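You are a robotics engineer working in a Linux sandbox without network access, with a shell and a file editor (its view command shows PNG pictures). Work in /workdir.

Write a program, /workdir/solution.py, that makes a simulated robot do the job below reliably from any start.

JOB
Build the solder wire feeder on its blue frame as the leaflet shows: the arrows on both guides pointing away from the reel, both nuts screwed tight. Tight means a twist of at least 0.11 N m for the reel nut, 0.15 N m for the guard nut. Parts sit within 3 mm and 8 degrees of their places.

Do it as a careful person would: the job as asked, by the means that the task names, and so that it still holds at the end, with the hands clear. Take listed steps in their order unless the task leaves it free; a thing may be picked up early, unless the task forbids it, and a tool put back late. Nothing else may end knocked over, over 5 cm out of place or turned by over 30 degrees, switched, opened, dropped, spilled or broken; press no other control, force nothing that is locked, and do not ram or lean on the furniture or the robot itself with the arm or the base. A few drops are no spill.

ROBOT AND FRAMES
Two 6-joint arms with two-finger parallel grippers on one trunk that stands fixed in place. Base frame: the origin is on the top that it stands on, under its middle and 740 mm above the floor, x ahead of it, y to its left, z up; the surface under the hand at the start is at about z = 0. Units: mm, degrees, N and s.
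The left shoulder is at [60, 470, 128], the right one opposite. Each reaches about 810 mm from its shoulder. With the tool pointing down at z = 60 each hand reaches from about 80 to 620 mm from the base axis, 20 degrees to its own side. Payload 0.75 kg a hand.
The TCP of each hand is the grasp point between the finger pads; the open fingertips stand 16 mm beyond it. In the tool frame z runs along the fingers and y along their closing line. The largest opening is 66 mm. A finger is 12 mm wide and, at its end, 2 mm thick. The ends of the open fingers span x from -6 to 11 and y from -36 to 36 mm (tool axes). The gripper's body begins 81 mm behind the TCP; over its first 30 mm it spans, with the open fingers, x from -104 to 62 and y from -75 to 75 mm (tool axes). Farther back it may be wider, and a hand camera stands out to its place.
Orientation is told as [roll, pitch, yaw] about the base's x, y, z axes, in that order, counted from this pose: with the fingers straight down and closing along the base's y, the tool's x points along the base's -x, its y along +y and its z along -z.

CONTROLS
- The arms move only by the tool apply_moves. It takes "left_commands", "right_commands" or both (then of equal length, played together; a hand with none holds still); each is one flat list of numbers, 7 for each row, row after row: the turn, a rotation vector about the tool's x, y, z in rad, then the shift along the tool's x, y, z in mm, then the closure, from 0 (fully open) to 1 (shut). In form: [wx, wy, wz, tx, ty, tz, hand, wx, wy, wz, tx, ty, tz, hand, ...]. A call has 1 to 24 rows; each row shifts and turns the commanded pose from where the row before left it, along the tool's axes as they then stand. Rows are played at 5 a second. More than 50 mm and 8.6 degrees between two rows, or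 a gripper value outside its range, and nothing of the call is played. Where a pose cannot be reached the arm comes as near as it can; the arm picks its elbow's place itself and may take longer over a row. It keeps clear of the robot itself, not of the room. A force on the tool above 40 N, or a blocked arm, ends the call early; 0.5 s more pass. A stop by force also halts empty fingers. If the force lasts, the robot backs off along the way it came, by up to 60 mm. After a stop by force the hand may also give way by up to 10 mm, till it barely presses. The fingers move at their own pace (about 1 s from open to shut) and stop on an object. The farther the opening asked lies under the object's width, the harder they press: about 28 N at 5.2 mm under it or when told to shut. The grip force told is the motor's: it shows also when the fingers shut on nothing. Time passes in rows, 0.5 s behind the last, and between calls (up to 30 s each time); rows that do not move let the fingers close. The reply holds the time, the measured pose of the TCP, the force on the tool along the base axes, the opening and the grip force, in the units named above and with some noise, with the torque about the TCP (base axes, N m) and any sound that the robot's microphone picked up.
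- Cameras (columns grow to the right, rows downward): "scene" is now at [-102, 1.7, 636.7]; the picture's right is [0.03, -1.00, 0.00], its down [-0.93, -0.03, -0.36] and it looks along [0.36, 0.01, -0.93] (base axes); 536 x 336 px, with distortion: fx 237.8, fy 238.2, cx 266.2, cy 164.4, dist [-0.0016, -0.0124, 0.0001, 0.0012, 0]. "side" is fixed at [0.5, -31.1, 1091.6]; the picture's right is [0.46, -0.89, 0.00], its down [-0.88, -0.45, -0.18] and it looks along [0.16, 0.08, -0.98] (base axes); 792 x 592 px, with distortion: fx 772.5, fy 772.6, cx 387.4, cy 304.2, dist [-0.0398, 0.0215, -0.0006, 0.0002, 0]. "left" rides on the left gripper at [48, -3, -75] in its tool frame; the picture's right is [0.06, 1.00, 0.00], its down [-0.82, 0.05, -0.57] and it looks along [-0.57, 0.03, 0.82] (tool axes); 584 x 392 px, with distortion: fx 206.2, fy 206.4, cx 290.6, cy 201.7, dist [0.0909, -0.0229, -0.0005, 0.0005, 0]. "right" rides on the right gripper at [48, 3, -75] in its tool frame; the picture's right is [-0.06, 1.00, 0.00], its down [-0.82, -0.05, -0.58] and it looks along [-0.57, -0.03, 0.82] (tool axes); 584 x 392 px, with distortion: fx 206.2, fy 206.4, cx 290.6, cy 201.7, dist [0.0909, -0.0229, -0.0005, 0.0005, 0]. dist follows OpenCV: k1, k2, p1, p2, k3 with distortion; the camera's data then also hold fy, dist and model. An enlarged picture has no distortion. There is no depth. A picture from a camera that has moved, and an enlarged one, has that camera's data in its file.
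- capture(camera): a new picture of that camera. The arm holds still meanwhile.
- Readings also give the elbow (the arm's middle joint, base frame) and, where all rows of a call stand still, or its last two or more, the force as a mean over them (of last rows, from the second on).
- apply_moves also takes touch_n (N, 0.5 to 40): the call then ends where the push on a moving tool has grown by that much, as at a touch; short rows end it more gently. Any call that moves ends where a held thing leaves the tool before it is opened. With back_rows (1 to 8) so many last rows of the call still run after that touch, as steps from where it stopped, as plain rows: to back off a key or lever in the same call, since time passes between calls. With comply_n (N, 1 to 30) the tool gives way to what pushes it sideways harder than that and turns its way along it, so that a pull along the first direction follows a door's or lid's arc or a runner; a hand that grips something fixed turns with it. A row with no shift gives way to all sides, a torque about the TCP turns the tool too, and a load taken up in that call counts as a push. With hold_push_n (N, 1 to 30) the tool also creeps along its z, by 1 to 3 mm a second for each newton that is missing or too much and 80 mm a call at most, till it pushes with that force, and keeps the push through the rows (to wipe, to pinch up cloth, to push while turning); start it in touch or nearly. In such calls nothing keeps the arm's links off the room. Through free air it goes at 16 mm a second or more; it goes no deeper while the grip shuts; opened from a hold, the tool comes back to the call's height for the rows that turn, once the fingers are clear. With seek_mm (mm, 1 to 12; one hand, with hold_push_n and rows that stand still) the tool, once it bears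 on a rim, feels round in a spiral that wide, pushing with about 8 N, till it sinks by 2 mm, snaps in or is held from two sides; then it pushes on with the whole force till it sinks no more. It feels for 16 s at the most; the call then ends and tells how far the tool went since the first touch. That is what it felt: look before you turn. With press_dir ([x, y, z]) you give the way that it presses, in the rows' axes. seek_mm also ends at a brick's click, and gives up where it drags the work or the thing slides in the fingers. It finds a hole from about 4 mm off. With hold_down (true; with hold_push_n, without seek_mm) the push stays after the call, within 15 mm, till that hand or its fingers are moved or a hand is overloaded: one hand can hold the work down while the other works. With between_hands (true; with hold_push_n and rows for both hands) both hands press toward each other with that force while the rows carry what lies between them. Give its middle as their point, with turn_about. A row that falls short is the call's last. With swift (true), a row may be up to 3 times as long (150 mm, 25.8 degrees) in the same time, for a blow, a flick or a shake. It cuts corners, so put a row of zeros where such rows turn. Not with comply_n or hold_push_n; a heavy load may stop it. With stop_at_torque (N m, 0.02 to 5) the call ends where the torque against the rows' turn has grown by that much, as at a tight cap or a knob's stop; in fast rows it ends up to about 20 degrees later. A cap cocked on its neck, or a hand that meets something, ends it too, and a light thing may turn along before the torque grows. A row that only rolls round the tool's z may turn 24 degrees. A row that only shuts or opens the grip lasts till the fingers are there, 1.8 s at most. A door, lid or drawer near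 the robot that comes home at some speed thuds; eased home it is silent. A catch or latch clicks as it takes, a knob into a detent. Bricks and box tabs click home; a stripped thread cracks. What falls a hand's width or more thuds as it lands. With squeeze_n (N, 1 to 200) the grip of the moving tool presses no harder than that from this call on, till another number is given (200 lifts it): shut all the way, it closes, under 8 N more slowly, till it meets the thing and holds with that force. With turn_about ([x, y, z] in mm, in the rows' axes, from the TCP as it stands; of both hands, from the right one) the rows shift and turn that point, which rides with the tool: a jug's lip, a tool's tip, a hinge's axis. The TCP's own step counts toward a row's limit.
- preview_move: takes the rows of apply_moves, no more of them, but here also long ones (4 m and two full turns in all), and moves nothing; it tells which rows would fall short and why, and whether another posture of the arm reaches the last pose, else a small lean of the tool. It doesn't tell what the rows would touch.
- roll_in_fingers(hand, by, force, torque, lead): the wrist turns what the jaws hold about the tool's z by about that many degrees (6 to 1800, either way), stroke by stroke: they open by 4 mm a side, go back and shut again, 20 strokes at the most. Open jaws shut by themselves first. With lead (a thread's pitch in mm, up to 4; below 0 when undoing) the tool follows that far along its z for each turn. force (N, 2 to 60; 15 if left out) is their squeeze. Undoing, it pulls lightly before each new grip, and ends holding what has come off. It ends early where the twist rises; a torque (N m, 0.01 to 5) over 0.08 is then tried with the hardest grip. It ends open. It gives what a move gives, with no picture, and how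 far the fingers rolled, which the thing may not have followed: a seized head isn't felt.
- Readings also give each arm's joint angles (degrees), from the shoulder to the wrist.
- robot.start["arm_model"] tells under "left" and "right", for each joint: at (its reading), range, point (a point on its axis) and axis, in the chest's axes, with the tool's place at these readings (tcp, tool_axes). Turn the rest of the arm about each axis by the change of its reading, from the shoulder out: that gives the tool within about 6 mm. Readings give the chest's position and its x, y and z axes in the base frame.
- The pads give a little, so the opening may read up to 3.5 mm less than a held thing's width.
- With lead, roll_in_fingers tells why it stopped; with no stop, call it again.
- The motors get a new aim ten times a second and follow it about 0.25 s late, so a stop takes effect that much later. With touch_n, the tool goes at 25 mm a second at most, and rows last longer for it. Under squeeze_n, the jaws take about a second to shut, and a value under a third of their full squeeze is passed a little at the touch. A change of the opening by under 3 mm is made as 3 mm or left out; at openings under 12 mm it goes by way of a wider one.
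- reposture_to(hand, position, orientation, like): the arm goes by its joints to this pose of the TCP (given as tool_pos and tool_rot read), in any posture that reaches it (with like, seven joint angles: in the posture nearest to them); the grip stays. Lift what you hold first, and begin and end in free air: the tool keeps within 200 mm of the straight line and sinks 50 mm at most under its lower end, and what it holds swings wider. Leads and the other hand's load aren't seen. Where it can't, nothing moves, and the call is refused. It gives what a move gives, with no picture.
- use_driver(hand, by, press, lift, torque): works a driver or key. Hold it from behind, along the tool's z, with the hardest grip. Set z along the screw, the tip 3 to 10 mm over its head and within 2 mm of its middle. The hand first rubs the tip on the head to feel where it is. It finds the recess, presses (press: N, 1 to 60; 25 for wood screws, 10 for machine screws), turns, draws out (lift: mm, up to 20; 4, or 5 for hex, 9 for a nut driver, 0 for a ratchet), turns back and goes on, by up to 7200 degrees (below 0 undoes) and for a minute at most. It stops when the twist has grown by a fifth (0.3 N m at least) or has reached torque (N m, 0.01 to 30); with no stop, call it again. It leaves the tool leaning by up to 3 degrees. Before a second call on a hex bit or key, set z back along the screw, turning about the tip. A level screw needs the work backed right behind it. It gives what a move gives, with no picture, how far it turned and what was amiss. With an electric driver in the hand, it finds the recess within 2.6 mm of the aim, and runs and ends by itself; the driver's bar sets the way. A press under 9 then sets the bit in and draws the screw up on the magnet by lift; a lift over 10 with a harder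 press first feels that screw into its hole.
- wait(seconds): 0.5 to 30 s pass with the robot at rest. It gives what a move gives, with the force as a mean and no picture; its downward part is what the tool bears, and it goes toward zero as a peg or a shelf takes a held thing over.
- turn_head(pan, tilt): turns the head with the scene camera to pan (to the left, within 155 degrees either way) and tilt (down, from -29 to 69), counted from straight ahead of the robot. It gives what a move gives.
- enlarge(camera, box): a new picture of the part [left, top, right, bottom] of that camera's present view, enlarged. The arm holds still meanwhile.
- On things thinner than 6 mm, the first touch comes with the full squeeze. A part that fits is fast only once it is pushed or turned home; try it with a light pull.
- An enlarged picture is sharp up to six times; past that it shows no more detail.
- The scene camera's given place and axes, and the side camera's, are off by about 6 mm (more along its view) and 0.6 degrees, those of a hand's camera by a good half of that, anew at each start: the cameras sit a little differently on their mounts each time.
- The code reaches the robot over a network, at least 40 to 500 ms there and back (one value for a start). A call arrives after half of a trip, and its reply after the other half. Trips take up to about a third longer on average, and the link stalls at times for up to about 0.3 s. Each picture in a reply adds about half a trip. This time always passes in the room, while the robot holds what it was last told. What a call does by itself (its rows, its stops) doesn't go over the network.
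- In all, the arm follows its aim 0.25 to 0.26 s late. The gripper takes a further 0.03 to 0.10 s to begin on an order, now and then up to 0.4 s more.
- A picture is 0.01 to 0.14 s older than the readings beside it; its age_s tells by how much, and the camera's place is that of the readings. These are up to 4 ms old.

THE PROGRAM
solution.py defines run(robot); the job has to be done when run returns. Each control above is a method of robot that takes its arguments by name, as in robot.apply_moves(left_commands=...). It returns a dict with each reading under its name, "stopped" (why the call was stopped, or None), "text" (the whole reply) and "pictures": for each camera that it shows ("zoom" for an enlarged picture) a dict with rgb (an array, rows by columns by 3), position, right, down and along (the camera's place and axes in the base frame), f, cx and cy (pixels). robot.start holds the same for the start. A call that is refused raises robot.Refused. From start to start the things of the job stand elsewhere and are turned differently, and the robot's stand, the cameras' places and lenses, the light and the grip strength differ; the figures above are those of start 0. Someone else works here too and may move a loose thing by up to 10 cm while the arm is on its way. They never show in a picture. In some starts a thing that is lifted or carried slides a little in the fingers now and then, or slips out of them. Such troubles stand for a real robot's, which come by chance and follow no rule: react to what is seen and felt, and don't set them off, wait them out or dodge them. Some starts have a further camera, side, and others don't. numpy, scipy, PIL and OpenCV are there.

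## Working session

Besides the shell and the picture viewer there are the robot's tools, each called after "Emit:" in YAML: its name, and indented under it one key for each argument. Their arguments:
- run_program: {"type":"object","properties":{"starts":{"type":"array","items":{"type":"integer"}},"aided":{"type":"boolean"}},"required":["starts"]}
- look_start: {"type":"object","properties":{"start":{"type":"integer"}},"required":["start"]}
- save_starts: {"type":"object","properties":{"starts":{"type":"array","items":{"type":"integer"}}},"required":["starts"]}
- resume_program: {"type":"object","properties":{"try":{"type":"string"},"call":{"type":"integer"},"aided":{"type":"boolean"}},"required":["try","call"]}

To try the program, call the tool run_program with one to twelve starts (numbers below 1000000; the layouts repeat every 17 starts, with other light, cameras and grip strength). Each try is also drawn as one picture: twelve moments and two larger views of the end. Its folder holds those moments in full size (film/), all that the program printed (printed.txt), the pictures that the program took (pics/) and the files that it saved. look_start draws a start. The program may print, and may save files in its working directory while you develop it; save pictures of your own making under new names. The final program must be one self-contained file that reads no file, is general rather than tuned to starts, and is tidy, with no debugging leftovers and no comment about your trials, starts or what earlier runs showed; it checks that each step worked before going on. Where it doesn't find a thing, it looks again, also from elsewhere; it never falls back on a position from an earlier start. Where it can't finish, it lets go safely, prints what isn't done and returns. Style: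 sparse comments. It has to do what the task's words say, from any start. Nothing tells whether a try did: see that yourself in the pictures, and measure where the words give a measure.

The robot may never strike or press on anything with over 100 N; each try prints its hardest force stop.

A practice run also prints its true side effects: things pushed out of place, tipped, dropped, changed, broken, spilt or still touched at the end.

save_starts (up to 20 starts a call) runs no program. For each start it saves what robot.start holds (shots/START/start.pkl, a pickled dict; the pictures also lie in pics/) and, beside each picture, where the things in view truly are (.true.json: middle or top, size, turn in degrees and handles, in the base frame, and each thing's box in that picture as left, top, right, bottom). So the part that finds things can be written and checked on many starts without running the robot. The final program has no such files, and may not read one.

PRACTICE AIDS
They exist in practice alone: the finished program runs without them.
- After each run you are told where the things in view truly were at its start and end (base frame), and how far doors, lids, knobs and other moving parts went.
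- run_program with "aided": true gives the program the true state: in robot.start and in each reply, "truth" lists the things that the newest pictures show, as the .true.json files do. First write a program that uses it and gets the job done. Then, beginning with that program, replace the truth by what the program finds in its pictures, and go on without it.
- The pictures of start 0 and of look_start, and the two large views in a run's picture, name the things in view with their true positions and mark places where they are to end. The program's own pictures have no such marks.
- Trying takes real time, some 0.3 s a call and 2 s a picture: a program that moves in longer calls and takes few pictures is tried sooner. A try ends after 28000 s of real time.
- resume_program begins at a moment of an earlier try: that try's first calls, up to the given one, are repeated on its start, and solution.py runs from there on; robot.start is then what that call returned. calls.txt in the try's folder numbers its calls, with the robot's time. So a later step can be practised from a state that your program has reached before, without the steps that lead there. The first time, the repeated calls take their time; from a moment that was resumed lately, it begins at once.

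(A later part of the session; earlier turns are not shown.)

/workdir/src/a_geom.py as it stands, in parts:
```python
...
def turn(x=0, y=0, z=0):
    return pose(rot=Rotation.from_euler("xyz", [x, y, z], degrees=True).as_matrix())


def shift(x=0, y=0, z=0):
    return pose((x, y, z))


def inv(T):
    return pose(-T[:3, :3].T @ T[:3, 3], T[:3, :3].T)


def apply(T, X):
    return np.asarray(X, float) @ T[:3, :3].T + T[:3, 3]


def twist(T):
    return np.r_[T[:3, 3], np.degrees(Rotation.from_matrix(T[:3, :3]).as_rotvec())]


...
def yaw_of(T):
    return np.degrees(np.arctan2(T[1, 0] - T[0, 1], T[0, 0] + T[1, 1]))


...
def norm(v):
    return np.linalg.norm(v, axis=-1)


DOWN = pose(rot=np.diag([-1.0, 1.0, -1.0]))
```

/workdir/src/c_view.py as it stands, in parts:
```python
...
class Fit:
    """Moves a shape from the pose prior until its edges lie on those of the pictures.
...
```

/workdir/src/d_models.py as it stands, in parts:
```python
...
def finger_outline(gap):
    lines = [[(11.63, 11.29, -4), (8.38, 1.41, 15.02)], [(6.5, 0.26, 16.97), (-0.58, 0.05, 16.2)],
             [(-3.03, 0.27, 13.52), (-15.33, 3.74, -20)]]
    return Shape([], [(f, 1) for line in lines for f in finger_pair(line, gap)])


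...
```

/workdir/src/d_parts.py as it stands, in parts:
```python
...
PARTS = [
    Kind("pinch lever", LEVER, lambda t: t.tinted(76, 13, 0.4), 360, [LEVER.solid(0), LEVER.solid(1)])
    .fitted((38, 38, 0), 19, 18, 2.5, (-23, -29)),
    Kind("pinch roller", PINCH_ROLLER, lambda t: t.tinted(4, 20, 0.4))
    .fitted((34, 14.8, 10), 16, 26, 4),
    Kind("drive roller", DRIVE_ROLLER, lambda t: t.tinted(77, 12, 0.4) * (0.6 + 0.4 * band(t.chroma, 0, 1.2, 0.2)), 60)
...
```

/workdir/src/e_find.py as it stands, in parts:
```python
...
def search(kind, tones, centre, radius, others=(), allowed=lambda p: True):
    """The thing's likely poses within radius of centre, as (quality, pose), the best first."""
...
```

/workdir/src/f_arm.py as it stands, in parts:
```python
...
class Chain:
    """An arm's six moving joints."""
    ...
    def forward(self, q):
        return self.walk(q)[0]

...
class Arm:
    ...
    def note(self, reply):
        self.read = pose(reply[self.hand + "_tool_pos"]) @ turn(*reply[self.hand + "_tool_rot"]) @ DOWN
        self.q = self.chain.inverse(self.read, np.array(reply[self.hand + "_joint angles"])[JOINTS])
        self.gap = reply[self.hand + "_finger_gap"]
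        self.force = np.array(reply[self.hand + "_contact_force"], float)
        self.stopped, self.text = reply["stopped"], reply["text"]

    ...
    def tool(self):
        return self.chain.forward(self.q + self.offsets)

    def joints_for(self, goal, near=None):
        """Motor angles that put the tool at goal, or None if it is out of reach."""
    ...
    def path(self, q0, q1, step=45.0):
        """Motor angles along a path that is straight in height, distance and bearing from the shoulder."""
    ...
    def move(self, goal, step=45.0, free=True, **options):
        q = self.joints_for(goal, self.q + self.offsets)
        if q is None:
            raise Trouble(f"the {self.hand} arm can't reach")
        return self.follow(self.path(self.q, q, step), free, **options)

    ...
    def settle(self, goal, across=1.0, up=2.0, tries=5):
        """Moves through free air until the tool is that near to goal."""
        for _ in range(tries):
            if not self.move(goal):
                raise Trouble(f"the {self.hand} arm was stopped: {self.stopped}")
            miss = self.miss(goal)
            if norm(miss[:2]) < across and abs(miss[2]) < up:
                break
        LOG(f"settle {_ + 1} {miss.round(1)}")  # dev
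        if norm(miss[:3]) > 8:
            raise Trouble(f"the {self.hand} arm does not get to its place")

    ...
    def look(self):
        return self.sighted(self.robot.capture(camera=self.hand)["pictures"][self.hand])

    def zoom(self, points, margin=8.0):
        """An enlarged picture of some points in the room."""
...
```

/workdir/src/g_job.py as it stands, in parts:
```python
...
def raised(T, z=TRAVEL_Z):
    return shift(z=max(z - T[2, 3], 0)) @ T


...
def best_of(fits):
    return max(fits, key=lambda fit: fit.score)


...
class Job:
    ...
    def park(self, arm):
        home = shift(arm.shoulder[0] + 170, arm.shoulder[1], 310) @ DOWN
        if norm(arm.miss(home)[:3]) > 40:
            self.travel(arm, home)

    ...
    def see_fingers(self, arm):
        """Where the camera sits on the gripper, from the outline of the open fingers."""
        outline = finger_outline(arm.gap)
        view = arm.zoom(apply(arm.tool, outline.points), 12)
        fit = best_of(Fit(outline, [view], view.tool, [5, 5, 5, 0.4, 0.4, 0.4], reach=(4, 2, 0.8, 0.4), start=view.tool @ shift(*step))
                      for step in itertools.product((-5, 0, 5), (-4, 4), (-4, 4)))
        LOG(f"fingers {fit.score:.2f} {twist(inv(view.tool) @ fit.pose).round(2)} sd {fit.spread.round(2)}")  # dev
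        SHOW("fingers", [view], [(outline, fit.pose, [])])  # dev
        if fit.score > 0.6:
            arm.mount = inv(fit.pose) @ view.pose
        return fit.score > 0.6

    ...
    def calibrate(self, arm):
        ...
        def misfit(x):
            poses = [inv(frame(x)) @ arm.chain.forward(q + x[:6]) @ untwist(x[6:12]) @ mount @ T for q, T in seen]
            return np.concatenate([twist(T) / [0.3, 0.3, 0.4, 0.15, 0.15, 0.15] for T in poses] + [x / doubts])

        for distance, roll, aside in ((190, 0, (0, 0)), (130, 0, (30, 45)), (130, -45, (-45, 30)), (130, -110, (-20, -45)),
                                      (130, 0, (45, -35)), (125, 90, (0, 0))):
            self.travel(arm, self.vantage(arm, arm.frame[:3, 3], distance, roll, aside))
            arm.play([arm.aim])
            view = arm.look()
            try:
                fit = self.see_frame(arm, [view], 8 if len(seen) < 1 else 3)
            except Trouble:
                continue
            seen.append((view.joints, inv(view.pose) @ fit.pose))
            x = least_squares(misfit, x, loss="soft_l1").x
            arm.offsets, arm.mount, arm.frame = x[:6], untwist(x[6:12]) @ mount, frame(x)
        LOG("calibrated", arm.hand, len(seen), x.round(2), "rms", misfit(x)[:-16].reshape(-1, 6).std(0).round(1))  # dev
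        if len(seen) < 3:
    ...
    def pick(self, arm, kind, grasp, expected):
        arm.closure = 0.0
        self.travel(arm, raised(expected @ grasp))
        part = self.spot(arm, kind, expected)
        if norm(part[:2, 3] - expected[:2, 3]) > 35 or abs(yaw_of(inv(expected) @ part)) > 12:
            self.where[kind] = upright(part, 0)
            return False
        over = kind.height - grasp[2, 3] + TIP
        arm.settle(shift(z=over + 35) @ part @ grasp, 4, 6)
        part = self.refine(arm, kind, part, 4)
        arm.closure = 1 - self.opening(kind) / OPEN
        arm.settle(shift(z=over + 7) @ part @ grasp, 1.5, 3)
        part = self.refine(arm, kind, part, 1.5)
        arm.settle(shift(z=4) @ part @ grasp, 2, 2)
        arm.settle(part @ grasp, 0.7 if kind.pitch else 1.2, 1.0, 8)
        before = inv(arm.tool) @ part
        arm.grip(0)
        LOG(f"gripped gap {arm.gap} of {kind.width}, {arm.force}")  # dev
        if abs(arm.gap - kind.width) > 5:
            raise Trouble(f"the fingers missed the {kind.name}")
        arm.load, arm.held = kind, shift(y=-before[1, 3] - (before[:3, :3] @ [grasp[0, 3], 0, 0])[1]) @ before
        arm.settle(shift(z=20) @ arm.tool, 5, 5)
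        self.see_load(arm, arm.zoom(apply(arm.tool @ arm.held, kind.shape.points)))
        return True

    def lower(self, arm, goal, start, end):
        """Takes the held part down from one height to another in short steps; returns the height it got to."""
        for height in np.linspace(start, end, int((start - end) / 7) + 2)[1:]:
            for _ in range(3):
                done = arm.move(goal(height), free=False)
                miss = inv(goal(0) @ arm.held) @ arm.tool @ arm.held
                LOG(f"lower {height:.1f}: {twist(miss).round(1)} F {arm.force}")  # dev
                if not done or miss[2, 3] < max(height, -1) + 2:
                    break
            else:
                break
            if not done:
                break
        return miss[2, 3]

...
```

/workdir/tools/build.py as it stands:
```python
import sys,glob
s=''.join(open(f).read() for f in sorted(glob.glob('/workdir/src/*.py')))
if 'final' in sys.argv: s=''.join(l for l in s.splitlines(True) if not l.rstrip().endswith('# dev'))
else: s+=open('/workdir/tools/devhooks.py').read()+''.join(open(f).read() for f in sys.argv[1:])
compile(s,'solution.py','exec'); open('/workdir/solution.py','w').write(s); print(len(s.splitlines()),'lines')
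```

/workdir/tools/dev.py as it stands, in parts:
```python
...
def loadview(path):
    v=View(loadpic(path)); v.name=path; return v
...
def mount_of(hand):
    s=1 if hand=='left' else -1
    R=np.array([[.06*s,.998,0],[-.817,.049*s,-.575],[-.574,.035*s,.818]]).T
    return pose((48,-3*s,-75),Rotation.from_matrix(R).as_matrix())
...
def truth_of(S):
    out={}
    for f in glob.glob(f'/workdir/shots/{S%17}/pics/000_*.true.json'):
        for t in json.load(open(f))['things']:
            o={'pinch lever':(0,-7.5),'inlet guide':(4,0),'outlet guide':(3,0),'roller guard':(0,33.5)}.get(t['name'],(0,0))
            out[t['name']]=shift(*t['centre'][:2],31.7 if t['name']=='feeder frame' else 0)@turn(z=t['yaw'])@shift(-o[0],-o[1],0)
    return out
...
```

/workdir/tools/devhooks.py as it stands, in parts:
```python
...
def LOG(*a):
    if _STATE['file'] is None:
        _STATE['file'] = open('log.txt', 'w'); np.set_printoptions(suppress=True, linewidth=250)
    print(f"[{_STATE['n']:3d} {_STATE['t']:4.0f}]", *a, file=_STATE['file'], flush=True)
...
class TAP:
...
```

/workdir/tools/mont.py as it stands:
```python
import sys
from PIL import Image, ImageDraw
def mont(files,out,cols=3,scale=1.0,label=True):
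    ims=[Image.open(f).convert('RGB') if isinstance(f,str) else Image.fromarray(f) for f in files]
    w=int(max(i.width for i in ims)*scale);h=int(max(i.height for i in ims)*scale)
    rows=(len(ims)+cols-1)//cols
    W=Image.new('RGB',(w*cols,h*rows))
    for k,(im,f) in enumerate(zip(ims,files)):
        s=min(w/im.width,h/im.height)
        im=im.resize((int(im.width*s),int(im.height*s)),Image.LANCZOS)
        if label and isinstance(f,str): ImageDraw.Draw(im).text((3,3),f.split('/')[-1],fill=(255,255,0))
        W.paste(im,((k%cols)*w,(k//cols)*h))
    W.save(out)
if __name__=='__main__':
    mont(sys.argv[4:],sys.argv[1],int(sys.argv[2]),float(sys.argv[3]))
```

View /tmp/m.png

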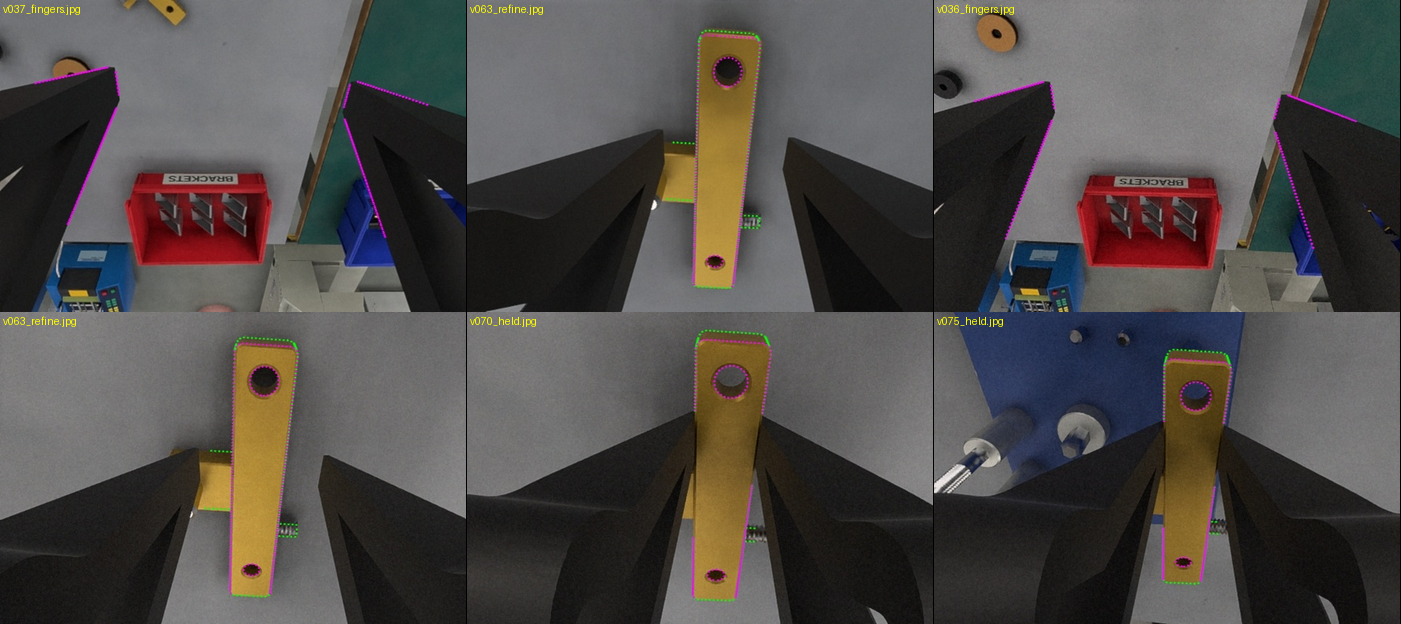

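```bash
cd /workdir && ls runs/009_start11/pics | tr '\n' ' '; cat runs/009_start11/pics/037_zoom.json; cat > /tmp/t20.py <<'E'
exec(open('/workdir/tools/dev.py').read())
for S in (11,14,2):
  for hand in ('left','right'):
    print(S,hand)
    M=mount_of(hand)
    fs=sorted(glob.glob(f'/workdir/runs/009_start{S}/pics/*_{hand}.png'))[:8]
    z=[f for f in sorted(glob.glob(f'/workdir/runs/009_start{S}/pics/*_zoom.png')) if 14<int(os.path.basename(f)[:3])<40]
    fs=[z[-1 if hand=='left' else -2]]+fs
    for f in fs:
        v=loadview(f); v.pose=M
        o=finger_outline(66.)
        fit=best_of(Fit(o,[v],np.eye(4),[5,5,5,.4,.4,.4],reach=(4,2,.8,.4),start=shift(*s)) for s in itertools.product((-5,0,5),(-4,4),(-4,4)))
        print('  ',os.path.basename(f),f'{fit.score:.2f}',twist(fit.pose))
E
python3 /tmp/t20.py
```

```text
000_left.json 000_left.png 000_right.json 000_right.png 000_scene.json 000_scene.png 000_side.json 000_side.png 007_scene.json 007_scene.png 008_zoom.json 008_zoom.png 009_zoom.json 009_zoom.png 010_zoom.json 010_zoom.png 011_zoom.json 011_zoom.png 012_zoom.json 012_zoom.png 013_zoom.json 013_zoom.png 014_zoom.json 014_zoom.png 015_zoom.json 015_zoom.png 016_zoom.json 016_zoom.png 017_zoom.json 017_zoom.png 023_right.json 023_right.png 027_right.json 027_right.png 030_right.json 030_right.png 034_right.json 034_right.png 038_right.json 038_right.png 042_right.json 042_right.png 044_zoom.json 044_zoom.png 048_left.json 048_left.png 051_left.json 051_left.png 055_left.json 055_left.png 058_left.json 058_left.png 063_left.json 063_left.png 066_left.json 066_left.png 071_left.json 071_left.png 073_zoom.json 073_zoom.png 076_zoom.json 076_zoom.png 11 left
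   017_zoom.png 0.83 [-1.67 -0.57  8.47  0.27  0.07 -6.49]
   000_left.png 0.85 [ 2.92 -0.1  -2.86  0.06 -0.    0.15]
   048_left.png 0.96 [ 2.91 -0.08 -2.86  0.09 -0.01  0.17]
   051_left.png 0.94 [ 2.91 -0.05 -2.84  0.11 -0.03  0.19]
   055_left.png 0.79 [ 2.92 -0.06 -2.85  0.1   0.    0.17]
   058_left.png 0.96 [ 2.92 -0.07 -2.88  0.1  -0.01  0.18]
   063_left.png 0.95 [ 2.9  -0.08 -2.85  0.07  0.05  0.16]
   066_left.png 0.94 [ 2.91 -0.08 -2.86  0.1   0.01  0.17]
   071_left.png 0.96 [ 2.91 -0.07 -2.88  0.12  0.02  0.19]
11 right
   016_zoom.png 0.00 [-5. -4. -4.  0.  0.  0.]
   000_right.png 0.94 [-1.47 -0.89  8.2  -0.15  0.   -0.02]
   023_right.png 0.95 [-1.46 -0.86  8.19 -0.14  0.04  0.01]
   027_right.png 0.91 [-1.5  -0.94  8.34 -0.28  0.13 -0.07]
   030_right.png 0.91 [-1.48 -0.88  8.31 -0.16 -0.05 -0.04]
   034_right.png 0.95 [-1.47 -0.86  8.21 -0.13  0.04  0.01]
   038_right.png 0.90 [-1.48 -0.89  8.27 -0.13 -0.02 -0.01]
   042_right.png 0.94 [-1.48 -0.87  8.21 -0.16  0.01 -0.01]
14 left
   017_zoom.png 0.92 [ 0.55  0.28  0.01  0.14 -0.04 -6.48]
   000_left.png 0.90 [-1.71  0.24 -2.74  0.11  0.28  0.02]
   047_left.png 0.81 [-1.75  0.32 -2.6   0.11  0.27  0.09]
   051_left.png 0.93 [-1.72  0.27 -2.73  0.12  0.28  0.06]
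   054_left.png 0.87 [-1.69  0.33 -2.66  0.17  0.27  0.18]
   058_left.png 0.95 [-1.71  0.26 -2.75  0.14  0.28  0.04]
   062_left.png 0.96 [-1.72  0.28 -2.75  0.15  0.31  0.05]
   066_left.png 0.96 [-1.72  0.26 -2.73  0.14  0.3   0.04]
   070_left.png 0.96 [-1.73  0.27 -2.75  0.15  0.3   0.05]
14 right
   016_zoom.png 0.00 [-5. -4. -4.  0.  0.  0.]
   000_right.png 0.95 [ 0.58  0.3  -0.06 -0.18 -0.04  0.1 ]
   022_right.png 0.97 [ 0.59  0.31 -0.08 -0.17 -0.08  0.11]
   025_right.png 0.97 [ 0.59  0.27 -0.12 -0.25 -0.06  0.05]
   029_right.png 0.97 [ 0.58  0.29 -0.06 -0.2  -0.05  0.09]
   033_right.png 0.88 [ 0.54  0.35  0.06 -0.15  0.    0.13]
   037_right.png 0.97 [ 0.58  0.29 -0.07 -0.21 -0.05  0.09]
   040_right.png 0.96 [ 0.57  0.29 -0.03 -0.23 -0.08  0.08]
2 left
   017_zoom.png 0.93 [ 3.45  3.78 -5.78  0.12  0.29 -6.92]
   000_left.png 0.87 [-2.96  0.29  4.6   0.15  0.05  0.13]
   048_left.png 0.89 [-2.97  0.34  4.43  0.15  0.07  0.22]
   051_left.png 0.94 [-2.95  0.38  4.35  0.18  0.02  0.27]
   055_left.png 0.91 [-3.    0.36  4.44  0.1   0.1   0.26]
   058_left.png 0.96 [-2.99  0.36  4.37  0.13  0.03  0.24]
   062_left.png 0.85 [-2.96  0.36  4.35  0.12  0.09  0.24]
   065_left.png 0.94 [-2.97  0.33  4.4   0.11  0.07  0.24]
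2 right
   016_zoom.png 0.01 [-1.61 -3.86  0.19 -0.01  0.    0.01]
   000_right.png 0.93 [ 3.01  4.17 -5.84 -0.17  0.18 -0.27]
   023_right.png 0.96 [ 3.03  4.17 -5.9  -0.17  0.19 -0.26]
   027_right.png 0.91 [ 3.01  4.18 -5.88 -0.13  0.24 -0.24]
   030_right.png 0.93 [ 3.02  4.17 -5.84 -0.16  0.17 -0.27]
   034_right.png 0.95 [ 3.02  4.18 -5.88 -0.18  0.18 -0.26]
   038_right.png 0.93 [ 3.02  4.15 -5.9  -0.19  0.17 -0.29]
   041_right.png 0.91 [ 3.    4.18 -5.84 -0.15  0.08 -0.26]cat: runs/009_start11/pics/037_zoom.json: No such file or directory
```

```bash
cd /workdir && cat > /tmp/t21.py <<'E'
exec(open('/workdir/tools/dev.py').read())
names=[k.name for k in PARTS]
for S in range(17):
    t=truth_of(S); F=t['feeder frame']
    st=pickle.load(open(f'/workdir/shots/{S}/start.pkl','rb'))
    sh=[Chain(st,h).points[1] for h in ('left','right')]
    row=[]
    for n in names:
        if n not in t: row.append('   ?    '); continue
        d=[norm(t[n][:2,3]-s[:2]) for s in sh]; row.append(f"{'LR'[int(np.argmin(d))]}{min(d):3.0f}/{max(d):3.0f}")
    print(f'{S:2d}',F[:2,3].round(),f'{yaw_of(F):5.0f}',' '.join(row), [s[:2].round() for s in sh][0])
E
python3 /tmp/t21.py; grep -n preview runs/009_start2/log.txt | cut -c1-600
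```

```text
 0 [161.  27.]   -93 L155/898 R331/612 L510/551 L343/602 R351/647 R353/724 R310/631 L291/849 L285/661 L261/723 [ 60. 470.]
 1 [251.  66.]    -7 L281/840 R277/843 L349/718 R339/652 R407/535 R463/668 R336/771 L244/736 L184/760 L154/911 [ 60. 470.]
 2 [246.  39.]     3 L138/920 R417/532 R325/675 R216/724 L302/783 R427/628 R275/666 L233/777 L324/640 L369/781 [ 60. 470.]
 3 [310. -77.]  -149 L390/829 R406/762 R147/815 R275/844 R234/713 R393/877 R307/720 L312/677 L338/729 L138/805 [ 60. 470.]
 4 [223.  63.]   -88 L327/896 R311/672 R520/591 L342/706 R391/608 R344/706 L521/562 L293/796 L285/706 L456/736 [ 60. 470.]
 5 [181.  89.]    57 L158/800 R468/602 R331/732 L404/686 R426/797 R329/665 R499/665 L517/605 L338/779 L254/913 [ 60. 470.]
 6 [240.  59.]    90 L320/922 R341/737 R247/693 L459/656 R352/645 R397/795 R423/690 L213/836 L263/738 L419/535 [ 60. 470.]
 7 [280. -31.]    85 L343/853 R407/547 R304/645 L402/630 R328/743 R332/847 R259/733 L172/769 L420/522 L308/666 [ 60. 470.]
 8 [223.  86.]    71 L159/1004 R535/612 R391/675 R340/777 R348/596 R436/786 R228/713 L179/767 L389/769 L258/794 [ 60. 470.]
 9 [172. -13.]     2 L363/612 R410/702 R259/829 L521/657 R278/662 R380/645 R191/862 R561/571 L367/702 L213/800 [ 60. 470.]
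10 [193.  83.]   166 L145/907 R468/617 L419/733 R431/594 R451/529 R359/715 L581/583 L497/642 L381/817 L280/732 [ 60. 470.]
11 [199.  65.]   -99 L213/887 R264/781 R369/659 R234/709 R305/688 R412/824 R308/633 L350/831 L235/720 L379/739 [ 60. 470.]
12 [233. 133.]   -92 L349/592 L380/720 R365/587 R412/704 R498/663 R369/778 R294/712 L288/825 R467/561 L154/904 [ 60. 470.]
13 [200.  79.]    -1 L294/1007 R368/610 R310/680 R174/766 R370/570 R449/572 R240/755 L185/823 L263/841 L338/679 [ 60. 470.]
14 [181. -33.]  -171 L195/745 R279/780 R356/663 L381/686 R275/732 R184/756 R235/879 L317/788 L514/621 L417/742 [ 60. 470.]
15 [203. -74.]  -175 L336/605 R293/844 L364/622 R248/735 R413/730 R251/927 R314/731 L267/751 L497/603 L257/698 [ 60. 470.]
16 [174. 138.]  -159 L244/974 L437/718 L518/539 R388/602 R526/595 R472/691 R268/694 L476/479 L219/845 L279/765 [ 60. 470.]
30:[ 56   82] preview left hand would fall short: row 13 (row 13: the arm would meet the robot's body; short by 54.0 mm and 1.0 degrees; no clear posture reaches the last pose from here; it does with the tool turned by [-17.0, 25.0, -1.0] degrees about the base axes)
31:[ 57   82] preview left hand would fall short: row 15 (row 15: the arm would meet the robot's body; short by 55.0 mm and 1.0 degrees; no clear posture reaches the last pose from here; it does with the tool turned by [5.0, 30.0, -1.0] degrees about the base axes)
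```

```bash
cd /workdir && cat > exp/reach.py <<'E'

def run(robot):
    import re
    robot = TAP(robot)
    job = Job(robot); arm = job.arms[0]
    for a in job.arms:
        position = [float(x) for x in a.read[:3, 3] + [-20, 30 * a.side, 25]]
        a.note(robot.reposture_to(hand=a.hand, position=position, orientation=[0, 0, 0])); a.aim = shift(*position) @ DOWN
        job.park(a)
    S = shift(*arm.shoulder[:2])
    LOG(arm.chain.limits.tolist(), arm.chain.points.round().tolist(), arm.chain.axes.round(2).tolist(), arm.chain.rest, arm.chain.tool.round(1).tolist())
    for bearing in (-90, -20):
      for z, lean in ((18, 0), (18, 10), (18, 20), (18, 30), (60, 0), (100, 0), (150, 0)):
        out = []
        for yaw in (-150, -120, -90, -60, -30, 0, 30, 60, 90, 120, 150):
            at = lambda r: S @ turn(z=bearing) @ shift(r, 0, z) @ turn(y=lean) @ turn(z=yaw) @ DOWN
            q = arm.joints_for(raised(at(260)))
            path = arm.path(arm.q, q); path = path[::-1][::len(path) // 6 + 1][::-1]
            aims = [arm.aim] + [arm.chain.forward(p) for p in path] + [at(r) for r in range(250, 90, -10)]
            rows = [float(x) for d in [twist(inv(a) @ b) for a, b in zip(aims, aims[1:])] for x in (*np.radians(d[3:]), *d[:3], 0.3)]
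            r = robot.preview_move(left_commands=rows)
            t = r.get("left hand would fall short")
            m = re.search(r"row (\d+): ([^;]*);", r["text"])
            out.append("ok" if m is None else f"{250 - 10 * (int(m.group(1)) - len(path) - 1)}{m.group(2)[-4:]}")
        LOG(bearing, z, lean, " ".join(out))
    LOG(r["text"])
E
sed -i 's/cv2.imwrite(f"v{_STATE\[.n.\]:03d}_{tag}.jpg", np.hstack(out)/out = [cv2.resize(o, out[0].shape[1::-1]) for o in out]\n    &/' tools/devhooks.py && python3 tools/build.py exp/reach.py
```

```text
1287 lines
```

Emit:
run_program:
  starts: [2]

```text
start 2: the program ran to its end; ended at 25 s after 158 calls; force stops 0; side effects: none; picture: runs/010_start2/film.png
truly, at the start (base frame, mm): feeder frame middle [246.0, 39.0, 46.0], turned 3.0 degrees; cork brake disc middle [211.0, 292.0, 6.0], turned -97.0 degrees; wire reel middle [162.0, 162.0, 18.0], turned -127.0 degrees; pinch lever middle [202.0, 444.0, 13.0], turned 118.0 degrees; drive roller middle [219.0, -186.0, 8.0], turned -143.0 degrees; pinch roller middle [125.0, -58.0, 8.0], turned 104.0 degrees; inlet guide middle [69.0, -257.0, 14.0], turned -42.0 degrees; outlet guide middle [296.0, 276.0, 14.0], turned -27.0 degrees; roller guard middle [325.0, -99.0, 7.0], turned -66.0 degrees; reel nut middle [358.0, 252.0, 10.0], turned 75.0 degrees; guard nut middle [40.0, -196.0, 10.0], turned 24.0 degrees; corner bracket middle [518.0, 504.0, 22.0], turned -92.0 degrees; corner bracket middle [517.0, 558.0, 22.0], turned -89.0 degrees; spare bracket bin middle [540.0, 560.0, 35.0], turned -88.0 degrees; corner bracket middle [563.0, 510.0, 22.0], turned -85.0 degrees; terminal block middle [569.0, -298.0, 13.0], turned -95.0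 degrees
truly, at the end (base frame, mm): feeder frame middle [246.0, 39.0, 46.0], turned 3.0 degrees; cork brake disc middle [211.0, 292.0, 6.0], turned -97.0 degrees; wire reel middle [162.0, 162.0, 18.0], turned -127.0 degrees; pinch lever middle [202.0, 444.0, 13.0], turned 118.0 degrees; drive roller middle [219.0, -186.0, 8.0], turned -143.0 degrees; pinch roller middle [125.0, -58.0, 8.0], turned 104.0 degrees; inlet guide middle [69.0, -257.0, 14.0], turned -42.0 degrees; outlet guide middle [296.0, 276.0, 14.0], turned -27.0 degrees; roller guard middle [325.0, -99.0, 7.0], turned -66.0 degrees; reel nut middle [358.0, 252.0, 10.0], turned 75.0 degrees; guard nut middle [40.0, -196.0, 10.0], turned 24.0 degrees; corner bracket middle [518.0, 504.0, 22.0], turned -92.0 degrees; corner bracket middle [517.0, 558.0, 22.0], turned -89.0 degrees; corner bracket middle [517.0, 610.0, 22.0], turned -93.0 degrees; spare bracket bin middle [540.0, 560.0, 35.0], turned -88.0 degrees
```

```bash
cd /workdir && cat runs/010_start2/log.txt | cut -c1-900
```

```text
[  4    6] [[-175.0, 175.0], [-104.0, 70.0], [2.0, 178.0], [-175.0, 175.0], [-105.0, 126.0], [-175.0, 175.0]] [[60.0, 470.0, 80.0], [60.0, 470.0, 128.0], [99.0, 470.0, 431.0], [299.0, 468.0, 427.0], [399.0, 468.0, 424.0], [397.0, 468.0, 320.0]] [[0.0, 0.0, -1.0], [0.01, 1.0, 0.0], [0.01, 1.0, 0.0], [-1.0, 0.01, 0.02], [0.01, 1.0, 0.0], [0.02, -0.0, 1.0]] [ 0.36 -3.91 95.26 -0.1  89.85  0.24] [[-1.0, 0.0, -0.0, 395.2], [0.0, 1.0, 0.0, 468.2], [0.0, 0.0, -1.0, 224.5], [0.0, 0.0, 0.0, 1.0]]
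[ 15    6] -90 18 0 140body 160body 160body 170body 150body 130body 140body 170body 160body 170body 150body
[ 26    6] -90 18 10 130body 150body 150body 160body 140body 120body 130body 150body 150body 160body 140body
[ 37    6] -90 18 20 120body 140body 150body 150body 130body 110body 120body 140body 140body 150body 130body
[ 48    6] -90 18 30 110body 130body 140body 140body 130body 110body 120body 130body 140body 140body 130body
[ 59    6] -90 60 0 130body 150body 160body 160body 140body 120body 130body 150body 160body 160body 140body
[ 70    6] -90 100 0 110body 130body 140body 140body 130body 110body 120body 130body 140body 140body 120body
[ 81    6] -90 150 0 ok ok ok ok ok ok ok ok ok ok ok
[ 92    6] -20 18 0 140body 170body 170body 170body 160body 130body 150body 170body 170body 170body 160body
[103    6] -20 18 10 130body 160body 160body 160body 150body 120body 140body 160body 160body 160body 150body
[114    6] -20 18 20 120body 150body 150body 150body 140body 110body 130body 150body 150body 150body 130body
[125    6] -20 18 30 120body 140body 140body 140body 130body 110body 120body 140body 140body 140body 130body
[136    6] -20 60 0 130body 160body 160body 160body 140body 120body 130body 160body 160body 160body 140body
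[147    6] -20 100 0 110body 130body 140body 140body 130body 110body 120body 140body 140body 140body 120body
[158    6] -20 150 0 ok ok ok ok ok ok ok ok ok ok ok
[158    6] every row is in reach
```

```bash
cd /workdir && python3 - <<'E'
import re
p='src/f_arm.py'; s=open(p).read()
s=s.replace("""            miss = self.miss(goal)
            if norm(miss[:2]) < across""","""            miss = self.miss(goal)
            LOG(f"  settle {_ + 1} {miss.round(1)} F {self.force} z {self.tool[2, 3]:.1f}")  # dev
            if norm(miss[:2]) < across""").replace("""        LOG(f"settle {_ + 1} {miss.round(1)}")  # dev\n""","")
open(p,'w').write(s)
p='src/g_job.py'; s=open(p).read()
s=s.replace("""        arm.settle(part @ grasp, 0.7 if kind.pitch else 1.2, 1.0, 8)
""","""        for _ in range(3):
            arm.move(part @ grasp, free=False)
            miss = arm.miss(part @ grasp)
            LOG(f"  down {miss.round(1)} F {arm.force} z {arm.tool[2, 3]:.1f}")  # dev
            if norm(miss[:2]) < 1.5 and abs(miss[2]) < 1.2:
                break
""")
s=s.replace("""        view = arm.zoom(apply(arm.tool, outline.points), 12)
""","""        view = arm.look()
""")
open(p,'w').write(s)
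E
python3 tools/build.py
```

```text
1266 lines
```

Emit:
run_program:
  starts: [11,14]

```text
start 11: the program ran to its end; ended at 179 s after 162 calls; force stops 0; side effects: wf pinch is still touched; picture: runs/011_start11/film.png
truly, at the start (base frame, mm): feeder frame middle [199.0, 65.0, 46.0], turned -99.0 degrees; cork brake disc middle [367.0, 302.0, 6.0], turned 164.0 degrees; wire reel middle [133.0, 247.0, 18.0], turned 125.0 degrees; pinch lever middle [265.0, 389.0, 13.0], turned 47.0 degrees; drive roller middle [258.0, -158.0, 8.0], turned 148.0 degrees; pinch roller middle [250.0, -287.0, 8.0], turned 77.0 degrees; inlet guide middle [31.0, -235.0, 14.0], turned 45.0 degrees; outlet guide middle [205.0, -199.0, 14.0], turned 97.0 degrees; roller guard middle [391.0, -287.0, 7.0], turned 119.0 degrees; reel nut middle [340.0, 214.0, 10.0], turned -158.0 degrees; guard nut middle [41.0, -162.0, 10.0], turned -81.0 degrees; corner bracket middle [567.0, 458.0, 22.0], turned -89.0 degrees; corner bracket middle [567.0, 510.0, 22.0], turned -93.0 degrees; corner bracket middle [568.0, 404.0, 22.0], turned -92.0 degrees; spare bracket bin middle [590.0, 460.0, 35.0], turned -88.0 degrees; corner bracket middle [610.0, 462.0, 22.0], turned -85.0 degrees
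truly, at the end (base frame, mm): feeder frame middle [199.0, 65.0, 46.0], turned -99.0 degrees; cork brake disc middle [367.0, 302.0, 6.0], turned 164.0 degrees; wire reel middle [133.0, 247.0, 18.0], turned 125.0 degrees; pinch lever middle [224.0, 23.0, 45.0], turned -99.0 degrees; drive roller middle [258.0, -158.0, 8.0], turned 148.0 degrees; pinch roller middle [209.0, 30.0, 71.0], turned 37.0 degrees; inlet guide middle [31.0, -235.0, 14.0], turned 45.0 degrees; outlet guide middle [205.0, -199.0, 14.0], turned 97.0 degrees; roller guard middle [391.0, -287.0, 7.0], turned 119.0 degrees; reel nut middle [340.0, 214.0, 10.0], turned -158.0 degrees; guard nut middle [41.0, -162.0, 10.0], turned -81.0 degrees; leaflet middle [546.0, 16.0, 133.0], turned -79.0 degrees
Not done: the frame is not in sight

start 14: the program ran to its end; ended at 134 s after 132 calls; force stops 0; side effects: wf lever is still touched; picture: runs/011_start14/film.png
truly, at the start (base frame, mm): feeder frame middle [181.0, -33.0, 46.0], turned -171.0 degrees; cork brake disc middle [312.0, 277.0, 6.0], turned 151.0 degrees; wire reel middle [376.0, 65.0, 18.0], turned 56.0 degrees; pinch lever middle [59.0, 274.0, 13.0], turned -82.0 degrees; drive roller middle [246.0, -166.0, 8.0], turned -87.0 degrees; pinch roller middle [266.0, -282.0, 8.0], turned -89.0 degrees; inlet guide middle [296.0, 171.0, 14.0], turned -145.0 degrees; outlet guide middle [216.0, -242.0, 14.0], turned 113.0 degrees; roller guard middle [79.0, -310.0, 7.0], turned -137.0 degrees; reel nut middle [378.0, 200.0, 10.0], turned 169.0 degrees; guard nut middle [278.0, -382.0, 10.0], turned 109.0 degrees; corner bracket middle [567.0, 458.0, 22.0], turned -89.0 degrees; corner bracket middle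 [567.0, 510.0, 22.0], turned -93.0 degrees; corner bracket middle [568.0, 404.0, 22.0], turned -92.0 degrees; spare bracket bin middle [590.0, 460.0, 35.0], turned -88.0 degrees; corner bracket middle [610.0, 462.0, 22.0], turned -85.0 degrees
truly, at the end (base frame, mm): feeder frame middle [181.0, -33.0, 46.0], turned -171.0 degrees; cork brake disc middle [312.0, 277.0, 6.0], turned 151.0 degrees; wire reel middle [376.0, 65.0, 18.0], turned 56.0 degrees; pinch lever middle [148.0, -72.0, 69.0], turned -171.0 degrees; drive roller middle [246.0, -166.0, 8.0], turned -87.0 degrees; pinch roller middle [266.0, -282.0, 8.0], turned -89.0 degrees; inlet guide middle [296.0, 171.0, 14.0], turned -145.0 degrees; outlet guide middle [216.0, -242.0, 14.0], turned 113.0 degrees; roller guard middle [79.0, -310.0, 7.0], turned -137.0 degrees; reel nut middle [378.0, 200.0, 10.0], turned 169.0 degrees; guard nut middle [278.0, -382.0, 10.0], turned 109.0 degrees; leaflet middle [567.0, -35.0, 133.0], turned -95.0 degrees
Not done: the pinch lever does not go on
```

```bash
cd /workdir/runs && grep calibrated 011_start11/log.txt | cut -c1-200; sed -n '/=====/,$p' 011_start11/log.txt | sed 's/ sd \[[^]]*\]//; s/  */ /g' | cut -c1-150
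```

```text
[ 35   55] calibrated right 6 [-0.74  0.01 -0.62  1.57 -0.99  1.06  0.79 -0.22 -0.01 -0.12 -0.1   0.02 -4.98 -1.13 -0.01  0.07] rms [0.2 0.5 0.9 1.3 0.6 0.5]
[ 55   86] calibrated left 6 [ 0.37  0.4  -0.27 -2.49 -0.56  0.64  0.21 -0.47  0.04  0.25  0.07 -0.01 -6.49 -3.4   0.06  0.43] rms [0.6 0.2 1.6 1.2 0.9 0.5]
[ 55 86] ===== pinch lever
[ 57 86] plan left cost 13.8 q6 [71, -33]
[ 59 90] spot [(1.08, array([-13., -1., -4.])), (0.77, array([-13., -0., -5.])), (0.26, array([-1., -9., 2.]))]
[ 60 92] settle 1 [-1.6 -0.1 -2.4 -0.4 0. -0.1] F [0.4 0.6 0.7] z 75.6
[ 61 92] refine 0.56 n592 moved [ 1. -0.5 0. -0.5 -0.3 0.1] z -3.8 arrow 0.00
[ 62 93] settle 1 [-0.2 -0.1 -0.6 -0.2 0. 0.1] F [ 1.3 -0.3 0.8] z 45.6
[ 63 93] refine 0.54 n591 moved [-0.2 -0. 0.1 -0.1 -0.6 -0.2] z -3.7 arrow 0.00
[ 64 94] settle 1 [-0.8 0.9 0.5 0.2 -0.2 -0.1] F [1. 0.1 1.4] z 18.0
[ 65 96] down [-0.6 0.5 -1.8 0.2 -0.2 0.1] F [-1.8 4. 18.8] z 16.3
[ 66 97] down [-0.5 0.2 -1.7 0. -0.1 0.1] F [-7.7 6.2 20.9] z 16.1
[ 67 98] down [-0.6 0.4 -1.7 0.1 -0.1 0.1] F [-0.4 4.4 21.9] z 16.1
[ 68 99] gripped gap 17.1 of 18, [-6.5 7.5 28.3]
[ 69 100] settle 1 [ 1.1 -1.1 -0.2 0.6 -0.1 -0.1] F [-1.1 0.4 -3.3] z 36.0
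[ 70 100] held 0.57 n471 moved [-0.9 -0.4 -2. 0.4 0.9 1.4] gap 17.1
[ 72 107] settle 1 [0.1 1.1 1.6 0.2 0.4 0.4] F [-0.4 -1.4 1.3] z 89.3
[ 74 107] held 0.73 n434 moved [ 0.2 0.1 -0.8 -0.2 0.4 -0.2] gap 17.1
[ 74 107] frame 0.52 n491 moved [ 0.8 -0.2 -0.2 -0.4 0.2 -0.1]
[ 75 108] settle 1 [ 0.7 0.4 0.3 -0.1 0.3 0.2] F [ 0.5 -0.3 1.3] z 74.3
[ 77 108] held 0.73 n434 moved [ 0. -0.1 -0.2 -0.2 0.1 -0. ] gap 17.1
[ 77 108] frame 0.47 n546 moved [-0.2 0.3 0.2 0.1 0.2 0.2]
[ 78 110] settle 1 [-0.2 -0.9 0.2 0. -0.4 0. ] F [0.7 0.3 0.9] z 70.5
[ 79 111] settle 2 [-0.6 -0.6 0.5 0.2 -0. -0. ] F [-2.4 6.2 -1.5] z 70.2
[ 80 112] settle 3 [ 0.1 -0.1 0.9 0. 0. -0.1] F [ 1.6 -4.3 -0.6] z 69.8
[ 81 113] lower 15.1: [-0.5 -0.1 16.3 0.2 -0.2 0.1] F [-0.3 0.6 2.1]
[ 82 114] lower 9.1: [-0.6 -0.2 9.1 0.2 -0.2 0.1] F [-0.3 -0.1 2.1]
[ 83 114] lower 3.0: [-0.6 -0.1 3.7 0.2 -0.1 0.1] F [-0.8 -0.7 1.9]
[ 84 115] lower -3.0: [-0.4 -0.2 -0.2 0.1 -0.1 0.1] F [-1. 1.3 9.7]
[ 86 115] held 0.73 n437 moved [ 0. -0.1 -0.3 -0.3 0.2 -0.1] gap 17.1
[ 86 115] frame 0.58 n682 moved [ 0.1 -0.1 0.2 -0.1 -0.2 -0.5]
[ 86 115] seat [-1. 0.4 -0.2 0.5 0.3 0.7]
[ 90 118] frame 0.54 n791 moved [-0. -0.1 -0.1 0.1 -0. 0.3]
[ 90 118] check pinch lever 0.72 n550 [-0.1 0.3 -0.4 -0.3 0.6 0.5]
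[ 90 118] ===== pinch roller
[ 93 124] plan right cost 11.1 q6 [10, 80]
[ 95 127] spot [(0.92, array([-5., 11., 1.]))]
[ 96 128] settle 1 [-0.2 -0. 0.7 0.2 0.3 0. ] F [1.5 0.3 1.1] z 67.2
[ 97 128] refine 0.70 n479 moved [ 0.2 -0.8 0.7 0. 0. 0. ] z 1.6 arrow 0.00
[ 98 130] settle 1 [ 0.6 0.8 0. 0. -0.2 -0.1] F [0. 1.1 1.7] z 40.5
[ 99 130] refine 0.76 n554 moved [ 0.1 -0.2 0.1 0.1 0.1 -0. ] z 1.7 arrow 0.00
[100 131] settle 1 [-0.3 0.5 0.2 0.2 -0.1 -0.3] F [-0.6 1.2 1.6] z 25.5
[101 132] down [ 0.4 -0.3 -0.2 -0. -0.1 -0.2] F [-0.1 1. 2.9] z 21.9
[102 133] gripped gap 24.2 of 26, [-1.3 -0.7 3.4]
[103 134] settle 1 [-0.1 -0.8 -0.8 -0.5 -0.2 0.3] F [-1.2 0.8 -2.7] z 41.7
[104 134] held 0.75 n433 moved [-1.4 -0. -0.9 0. -0.3 -0. ] gap 24.2
[106 139] settle 1 [-0. -0. 0.3 0.5 0.3 0.1] F [0.2 1.3 1.5] z 98.7
[108 139] held 0.79 n343 moved [-0.1 0. 0. 0.1 0.2 -0. ] gap 24.2
[108 139] frame 0.57 n749 moved [-0.6 0.7 0.5 -0. -0.1 -0.1]
[109 140] settle 1 [-1. 0.5 -0.2 0.1 0.1 0.2] F [0. 0.6 1.1] z 84.6
[111 140] held 0.80 n343 moved [-0. 0. 0. 0. -0. -0.] gap 24.2
[111 140] frame 0.57 n848 moved [ 0.1 0.4 0.1 -0. 0. -0.1]
[112 142] settle 1 [-0.7 0.7 0. 0. -0.1 -0. ] F [1. 5.2 0.5] z 80.5
[113 143] settle 2 [-0.7 0.9 1.3 -0.2 -0.1 -0. ] F [1.5 6.3 0.3] z 79.2
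[114 144] settle 3 [-0.3 -1.5 2.5 0.5 0. -0. ] F [ 1.4 4.5 -0.6] z 78.0
[115 145] settle 4 [-0.1 0.1 2.1 0. -0.1 -0. ] F [ 0.7 0.2 -2.7] z 78.4
[116 146] settle 5 [-0.4 0.4 1. -0.2 -0.1 -0. ] F [ 0.4 2.2 -2.9] z 79.5
[117 146] lower 11.0: [-0.4 -0.3 14.4 0.3 0. 0. ] F [-0.3 1.7 1.2]
[118 147] lower 11.0: [-0.2 -0.4 13.9 0.1 0. 0. ] F [-1.8 -7. -0.9]
[119 148] lower 11.0: [ 0.6 0.3 13.4 0.3 -0.2 -0. ] F [0.7 1.1 2.8]
[121 148] held 0.78 n343 moved [-0. -0. 0. 0. 0.1 -0. ] gap 24.2
[121 148] frame 0.56 n933 moved [ 0. -0. 0.3 -0. -0. -0. ]
[121 148] seat [ 0.6 0.4 13.1 0.3 -0.1 0. ]
[123 151] settle 1 [-0.1 -0. 0.4 0.1 -0. 0. ] F [ 1.7 4.2 -0.7] z 84.4
[125 151] held 0.79 n343 moved [ 0. 0. -0. 0. -0.1 -0. ] gap 24.2
[125 151] frame 0.59 n861 moved [-0.1 -0.3 -0.3 0.1 0. 0. ]
[126 153] settle 1 [ 0.4 -1. 0.6 0.1 0.2 -0.1] F [ 0.6 -1.7 0.4] z 79.9
[127 154] settle 2 [-0.2 0.6 -2.2 -0.2 -0. 0. ] F [-1.5 -6.1 -0.9] z 82.7
[128 155] settle 3 [-0.7 -0.3 1.4 -0.2 -0.1 0.1] F [0.7 3. 1. ] z 79.1
[129 156] lower 10.7: [-0. 0.4 15.3 0.4 0.1 -0.1] F [0.1 1.4 2. ]
[130 156] lower 10.7: [ 0.6 0.2 14.4 0.2 -0.1 -0.1] F [-0.5 -0.5 1.1]
[131 157] lower 10.7: [ 0.5 0.2 14.2 0.2 -0.1 0. ] F [-0.9 -1.6 0.7]
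[133 157] held 0.79 n341 moved [ 0. 0. -0. -0. 0. -0.] gap 24.2
[133 157] frame 0.58 n956 moved [ 0.1 0.3 -0.1 -0.1 0. -0. ]
[133 157] seat [ 0.1 0.3 14.4 0.2 -0.2 0. ]
[135 160] settle 1 [ 0.5 0.7 -0.7 0.1 0. -0.1] F [0.3 7. 0.2] z 85.0
[137 160] held 0.79 n343 moved [-0. -0. 0. -0. -0. -0.] gap 24.2
[137 160] frame 0.59 n860 moved [-0.2 -0.2 0.3 0. -0. 0.1]
[138 162] settle 1 [ 0.2 -0.4 -1.4 0.2 0. -0. ] F [ 1.2 7.1 -0.2] z 82.1
[139 162] lower 14.5: [ 0.6 -0.8 12. 0.1 -0.1 -0. ] F [2. 3.2 0.6]
[140 163] lower 8.7: [ 0.3 0.7 11.7 0.5 -0.1 -0.2] F [-0.5 -4.4 1.1]
[141 164] lower 8.7: [ 0.3 0.7 11.6 0.5 -0.1 -0.2] F [-0.2 -3.7 0.9]
[142 165] lower 8.7: [ 0.3 0.7 11.5 0.5 -0.1 -0.2] F [-1.3 -3.4 1.1]
[144 165] held 0.81 n342 moved [-0. -0. -0. -0. 0. -0.] gap 24.2
[144 165] frame 0.55 n988 moved [ 0.1 0. -0.2 -0.1 0. -0.1]
[144 165] seat [ 0.3 0.8 11.7 0.5 -0.1 -0.2]
[146 168] settle 1 [ 0.6 -0.9 3.1 0.1 0.1 -0.1] F [-0.4 -0.3 -3.8] z 81.4
[147 169] settle 2 [ 0.3 0.2 -0.6 -0.1 0.1 -0.1] F [-0.5 -0.1 -2.6] z 85.1
[149 169] held 0.79 n343 moved [ 0. 0. 0. 0. -0. -0.] gap 24.2
[149 169] frame 0.57 n870 moved [ 0.1 -0.2 -0.1 0.1 -0. 0.1]
[150 170] settle 1 [-0.3 0.2 -2.5 -0.3 -0. 0. ] F [1.3 2.2 1.4] z 82.9
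[151 171] settle 2 [-0.5 -0. -1.1 -0.1 -0.1 0. ] F [-2.2 -6.2 -0.1] z 81.5
[152 172] lower 14.3: [ 0.9 0.4 16. 0.4 -0.2 -0. ] F [0.4 0.7 1.8]
[153 173] lower 8.6: [ 1. 0.3 10.2 0.2 -0.2 0. ] F [0.6 1. 1.9]
[154 174] lower 2.8: [ 0.9 0.4 5.3 0.1 -0.2 0. ] F [ 0.4 -0.5 2.2]
[155 175] lower 2.8: [ 0.8 0.4 5. 0.1 -0.1 0. ] F [-0.5 -0.9 1.9]
[156 176] lower 2.8: [ 0.8 0.4 4.8 0.1 -0.1 0. ] F [-0.1 -0.9 1.8]
[158 176] held 0.80 n343 moved [ 0. -0. -0. -0. 0. -0.] gap 24.2
[158 176] frame 0.58 n999 moved [-0.1 0.5 0.1 -0.1 0. -0.1]
[158 176] seat [ 0.4 0.4 4.8 0.1 -0.2 0.1]
[160 179] settle 1 [0.6 0.8 2. 0.2 0. 0.1] F [0.9 8.4 0.2] z 82.4
[162 179] held 0.79 n343 moved [-0. -0. 0. 0. 0. -0.] gap 24.2
[162 179] frame 0.31 n819 moved [ -2.9 2.6 -10. 0.3 0.7 0.4]
```

```bash
cd /workdir/runs && python3 ../tools/mont.py /tmp/m.png 1 1 011_start11/v158_frame.jpg 011_start11/v162_frame.jpg; sed -n '/gripped/,$p' 011_start14/log.txt | sed 's/ sd \[[^]]*\]//; s/  */ /g' | cut -c1-150 | head -32
```

```text
[ 66 90] gripped gap 16.9 of 18, [3.2 1.3 8.4]
[ 67 91] settle 1 [-1.5 -3.8 -0. 0.8 -0.4 -0.2] F [ 0.4 -0.3 -2.9] z 35.9
[ 68 91] held 0.60 n491 moved [ 0.7 -0.6 -0.7 0.4 -0.3 -0.5] gap 17.1
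[ 70 97] settle 1 [ 0.3 -1.7 8.9 1.5 -0.1 0.2] F [ 1.9 -10.8 -0.1] z 81.3
[ 71 97] settle 2 [ 0.4 -0.1 3.9 0.4 -0.1 0.2] F [ 2.1 -10.1 -0.8] z 86.2
[ 73 97] held 0.77 n440 moved [ 0. 0. -0.3 0.1 0.2 0.1] gap 17.1
[ 73 97] frame 0.53 n656 moved [ 0. 0.1 -0.1 0. 0.2 0. ]
[ 74 98] settle 1 [ 0.7 0.2 -0.1 0.1 -0.1 0.2] F [ 2.6 -10.3 -0.6] z 74.8
[ 76 98] held 0.77 n436 moved [ 0. -0. -0. 0. 0. 0.] gap 17.1
[ 76 98] frame 0.54 n605 moved [-0.3 -0.3 0. -0.1 0.1 0. ]
[ 77 100] settle 1 [ 0.3 0. -0. -0. -0.1 -0.2] F [ 2. -10.6 -1. ] z 70.6
[ 78 100] lower 15.8: [-1.2 1.1 18.7 0.3 0.1 0.2] F [ 0.2 -1.9 1.3]
[ 79 101] lower 15.8: [-1. 1.1 18.5 0.3 0.1 0.2] F [ 0.6 -2.1 0. ]
[ 80 102] lower 15.8: [-0.1 0.9 18.2 0.3 0.1 0.1] F [ 0.5 -1.9 1.3]
[ 82 102] held 0.77 n437 moved [-0. 0. 0. 0.1 0. 0. ] gap 16.9
[ 82 102] frame 0.53 n620 moved [-0.3 0.2 0. -0. -0. 0.1]
[ 82 102] seat [ 0.4 0.6 18.1 0.3 0.1 -0. ]
[ 84 104] settle 1 [-0.7 -1.3 1.1 0.5 -0. 0. ] F [ 1.2 -2.4 -2.1] z 73.5
[ 86 104] held 0.76 n439 moved [-0. 0. 0. 0.1 0. 0. ] gap 16.9
[ 86 104] frame 0.54 n615 moved [ 0.5 0.1 0. 0. -0.1 -0.1]
[ 87 105] settle 1 [-0. 1.2 -0.6 -0.4 0.2 0.1] F [ 1. -10.5 -0.1] z 71.3
[ 88 106] settle 2 [ 0.3 0.7 -0.3 -0.2 -0. 0.1] F [-1.3 6. -1.4] z 71.0
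[ 89 107] settle 3 [ 0.1 -0.3 -0.8 -0. -0.1 0.1] F [-0.2 0.2 0.7] z 71.5
[ 90 108] lower 16.4: [-0.8 1.3 20. 0.4 -0. 0. ] F [ 0.4 -1.7 0.9]
[ 91 108] lower 16.4: [-0.7 1.3 19.7 0.4 0.1 0. ] F [ 1.2 -1.7 1.2]
[ 92 110] lower 16.4: [-0.6 1.2 19.5 0.4 0.1 0. ] F [0.2 1.6 0.6]
[ 94 110] held 0.78 n440 moved [ 0. -0. -0.1 -0. 0.1 0.1] gap 16.9
[ 94 110] frame 0.50 n617 moved [-0.3 -0. -0. -0.1 0.2 0.2]
[ 94 110] seat [-0.3 1. 19.7 0.6 -0. -0.2]
[ 96 111] settle 1 [ 0.9 0.5 0.2 -0.1 0. -0.2] F [-0.5 4.9 -0.7] z 74.3
[ 98 111] held 0.77 n439 moved [-0. 0. 0. 0. -0. 0.] gap 16.9
[ 98 111] frame 0.54 n625 moved [ 0.3 0.2 0. 0.1 -0.1 -0.2]
```

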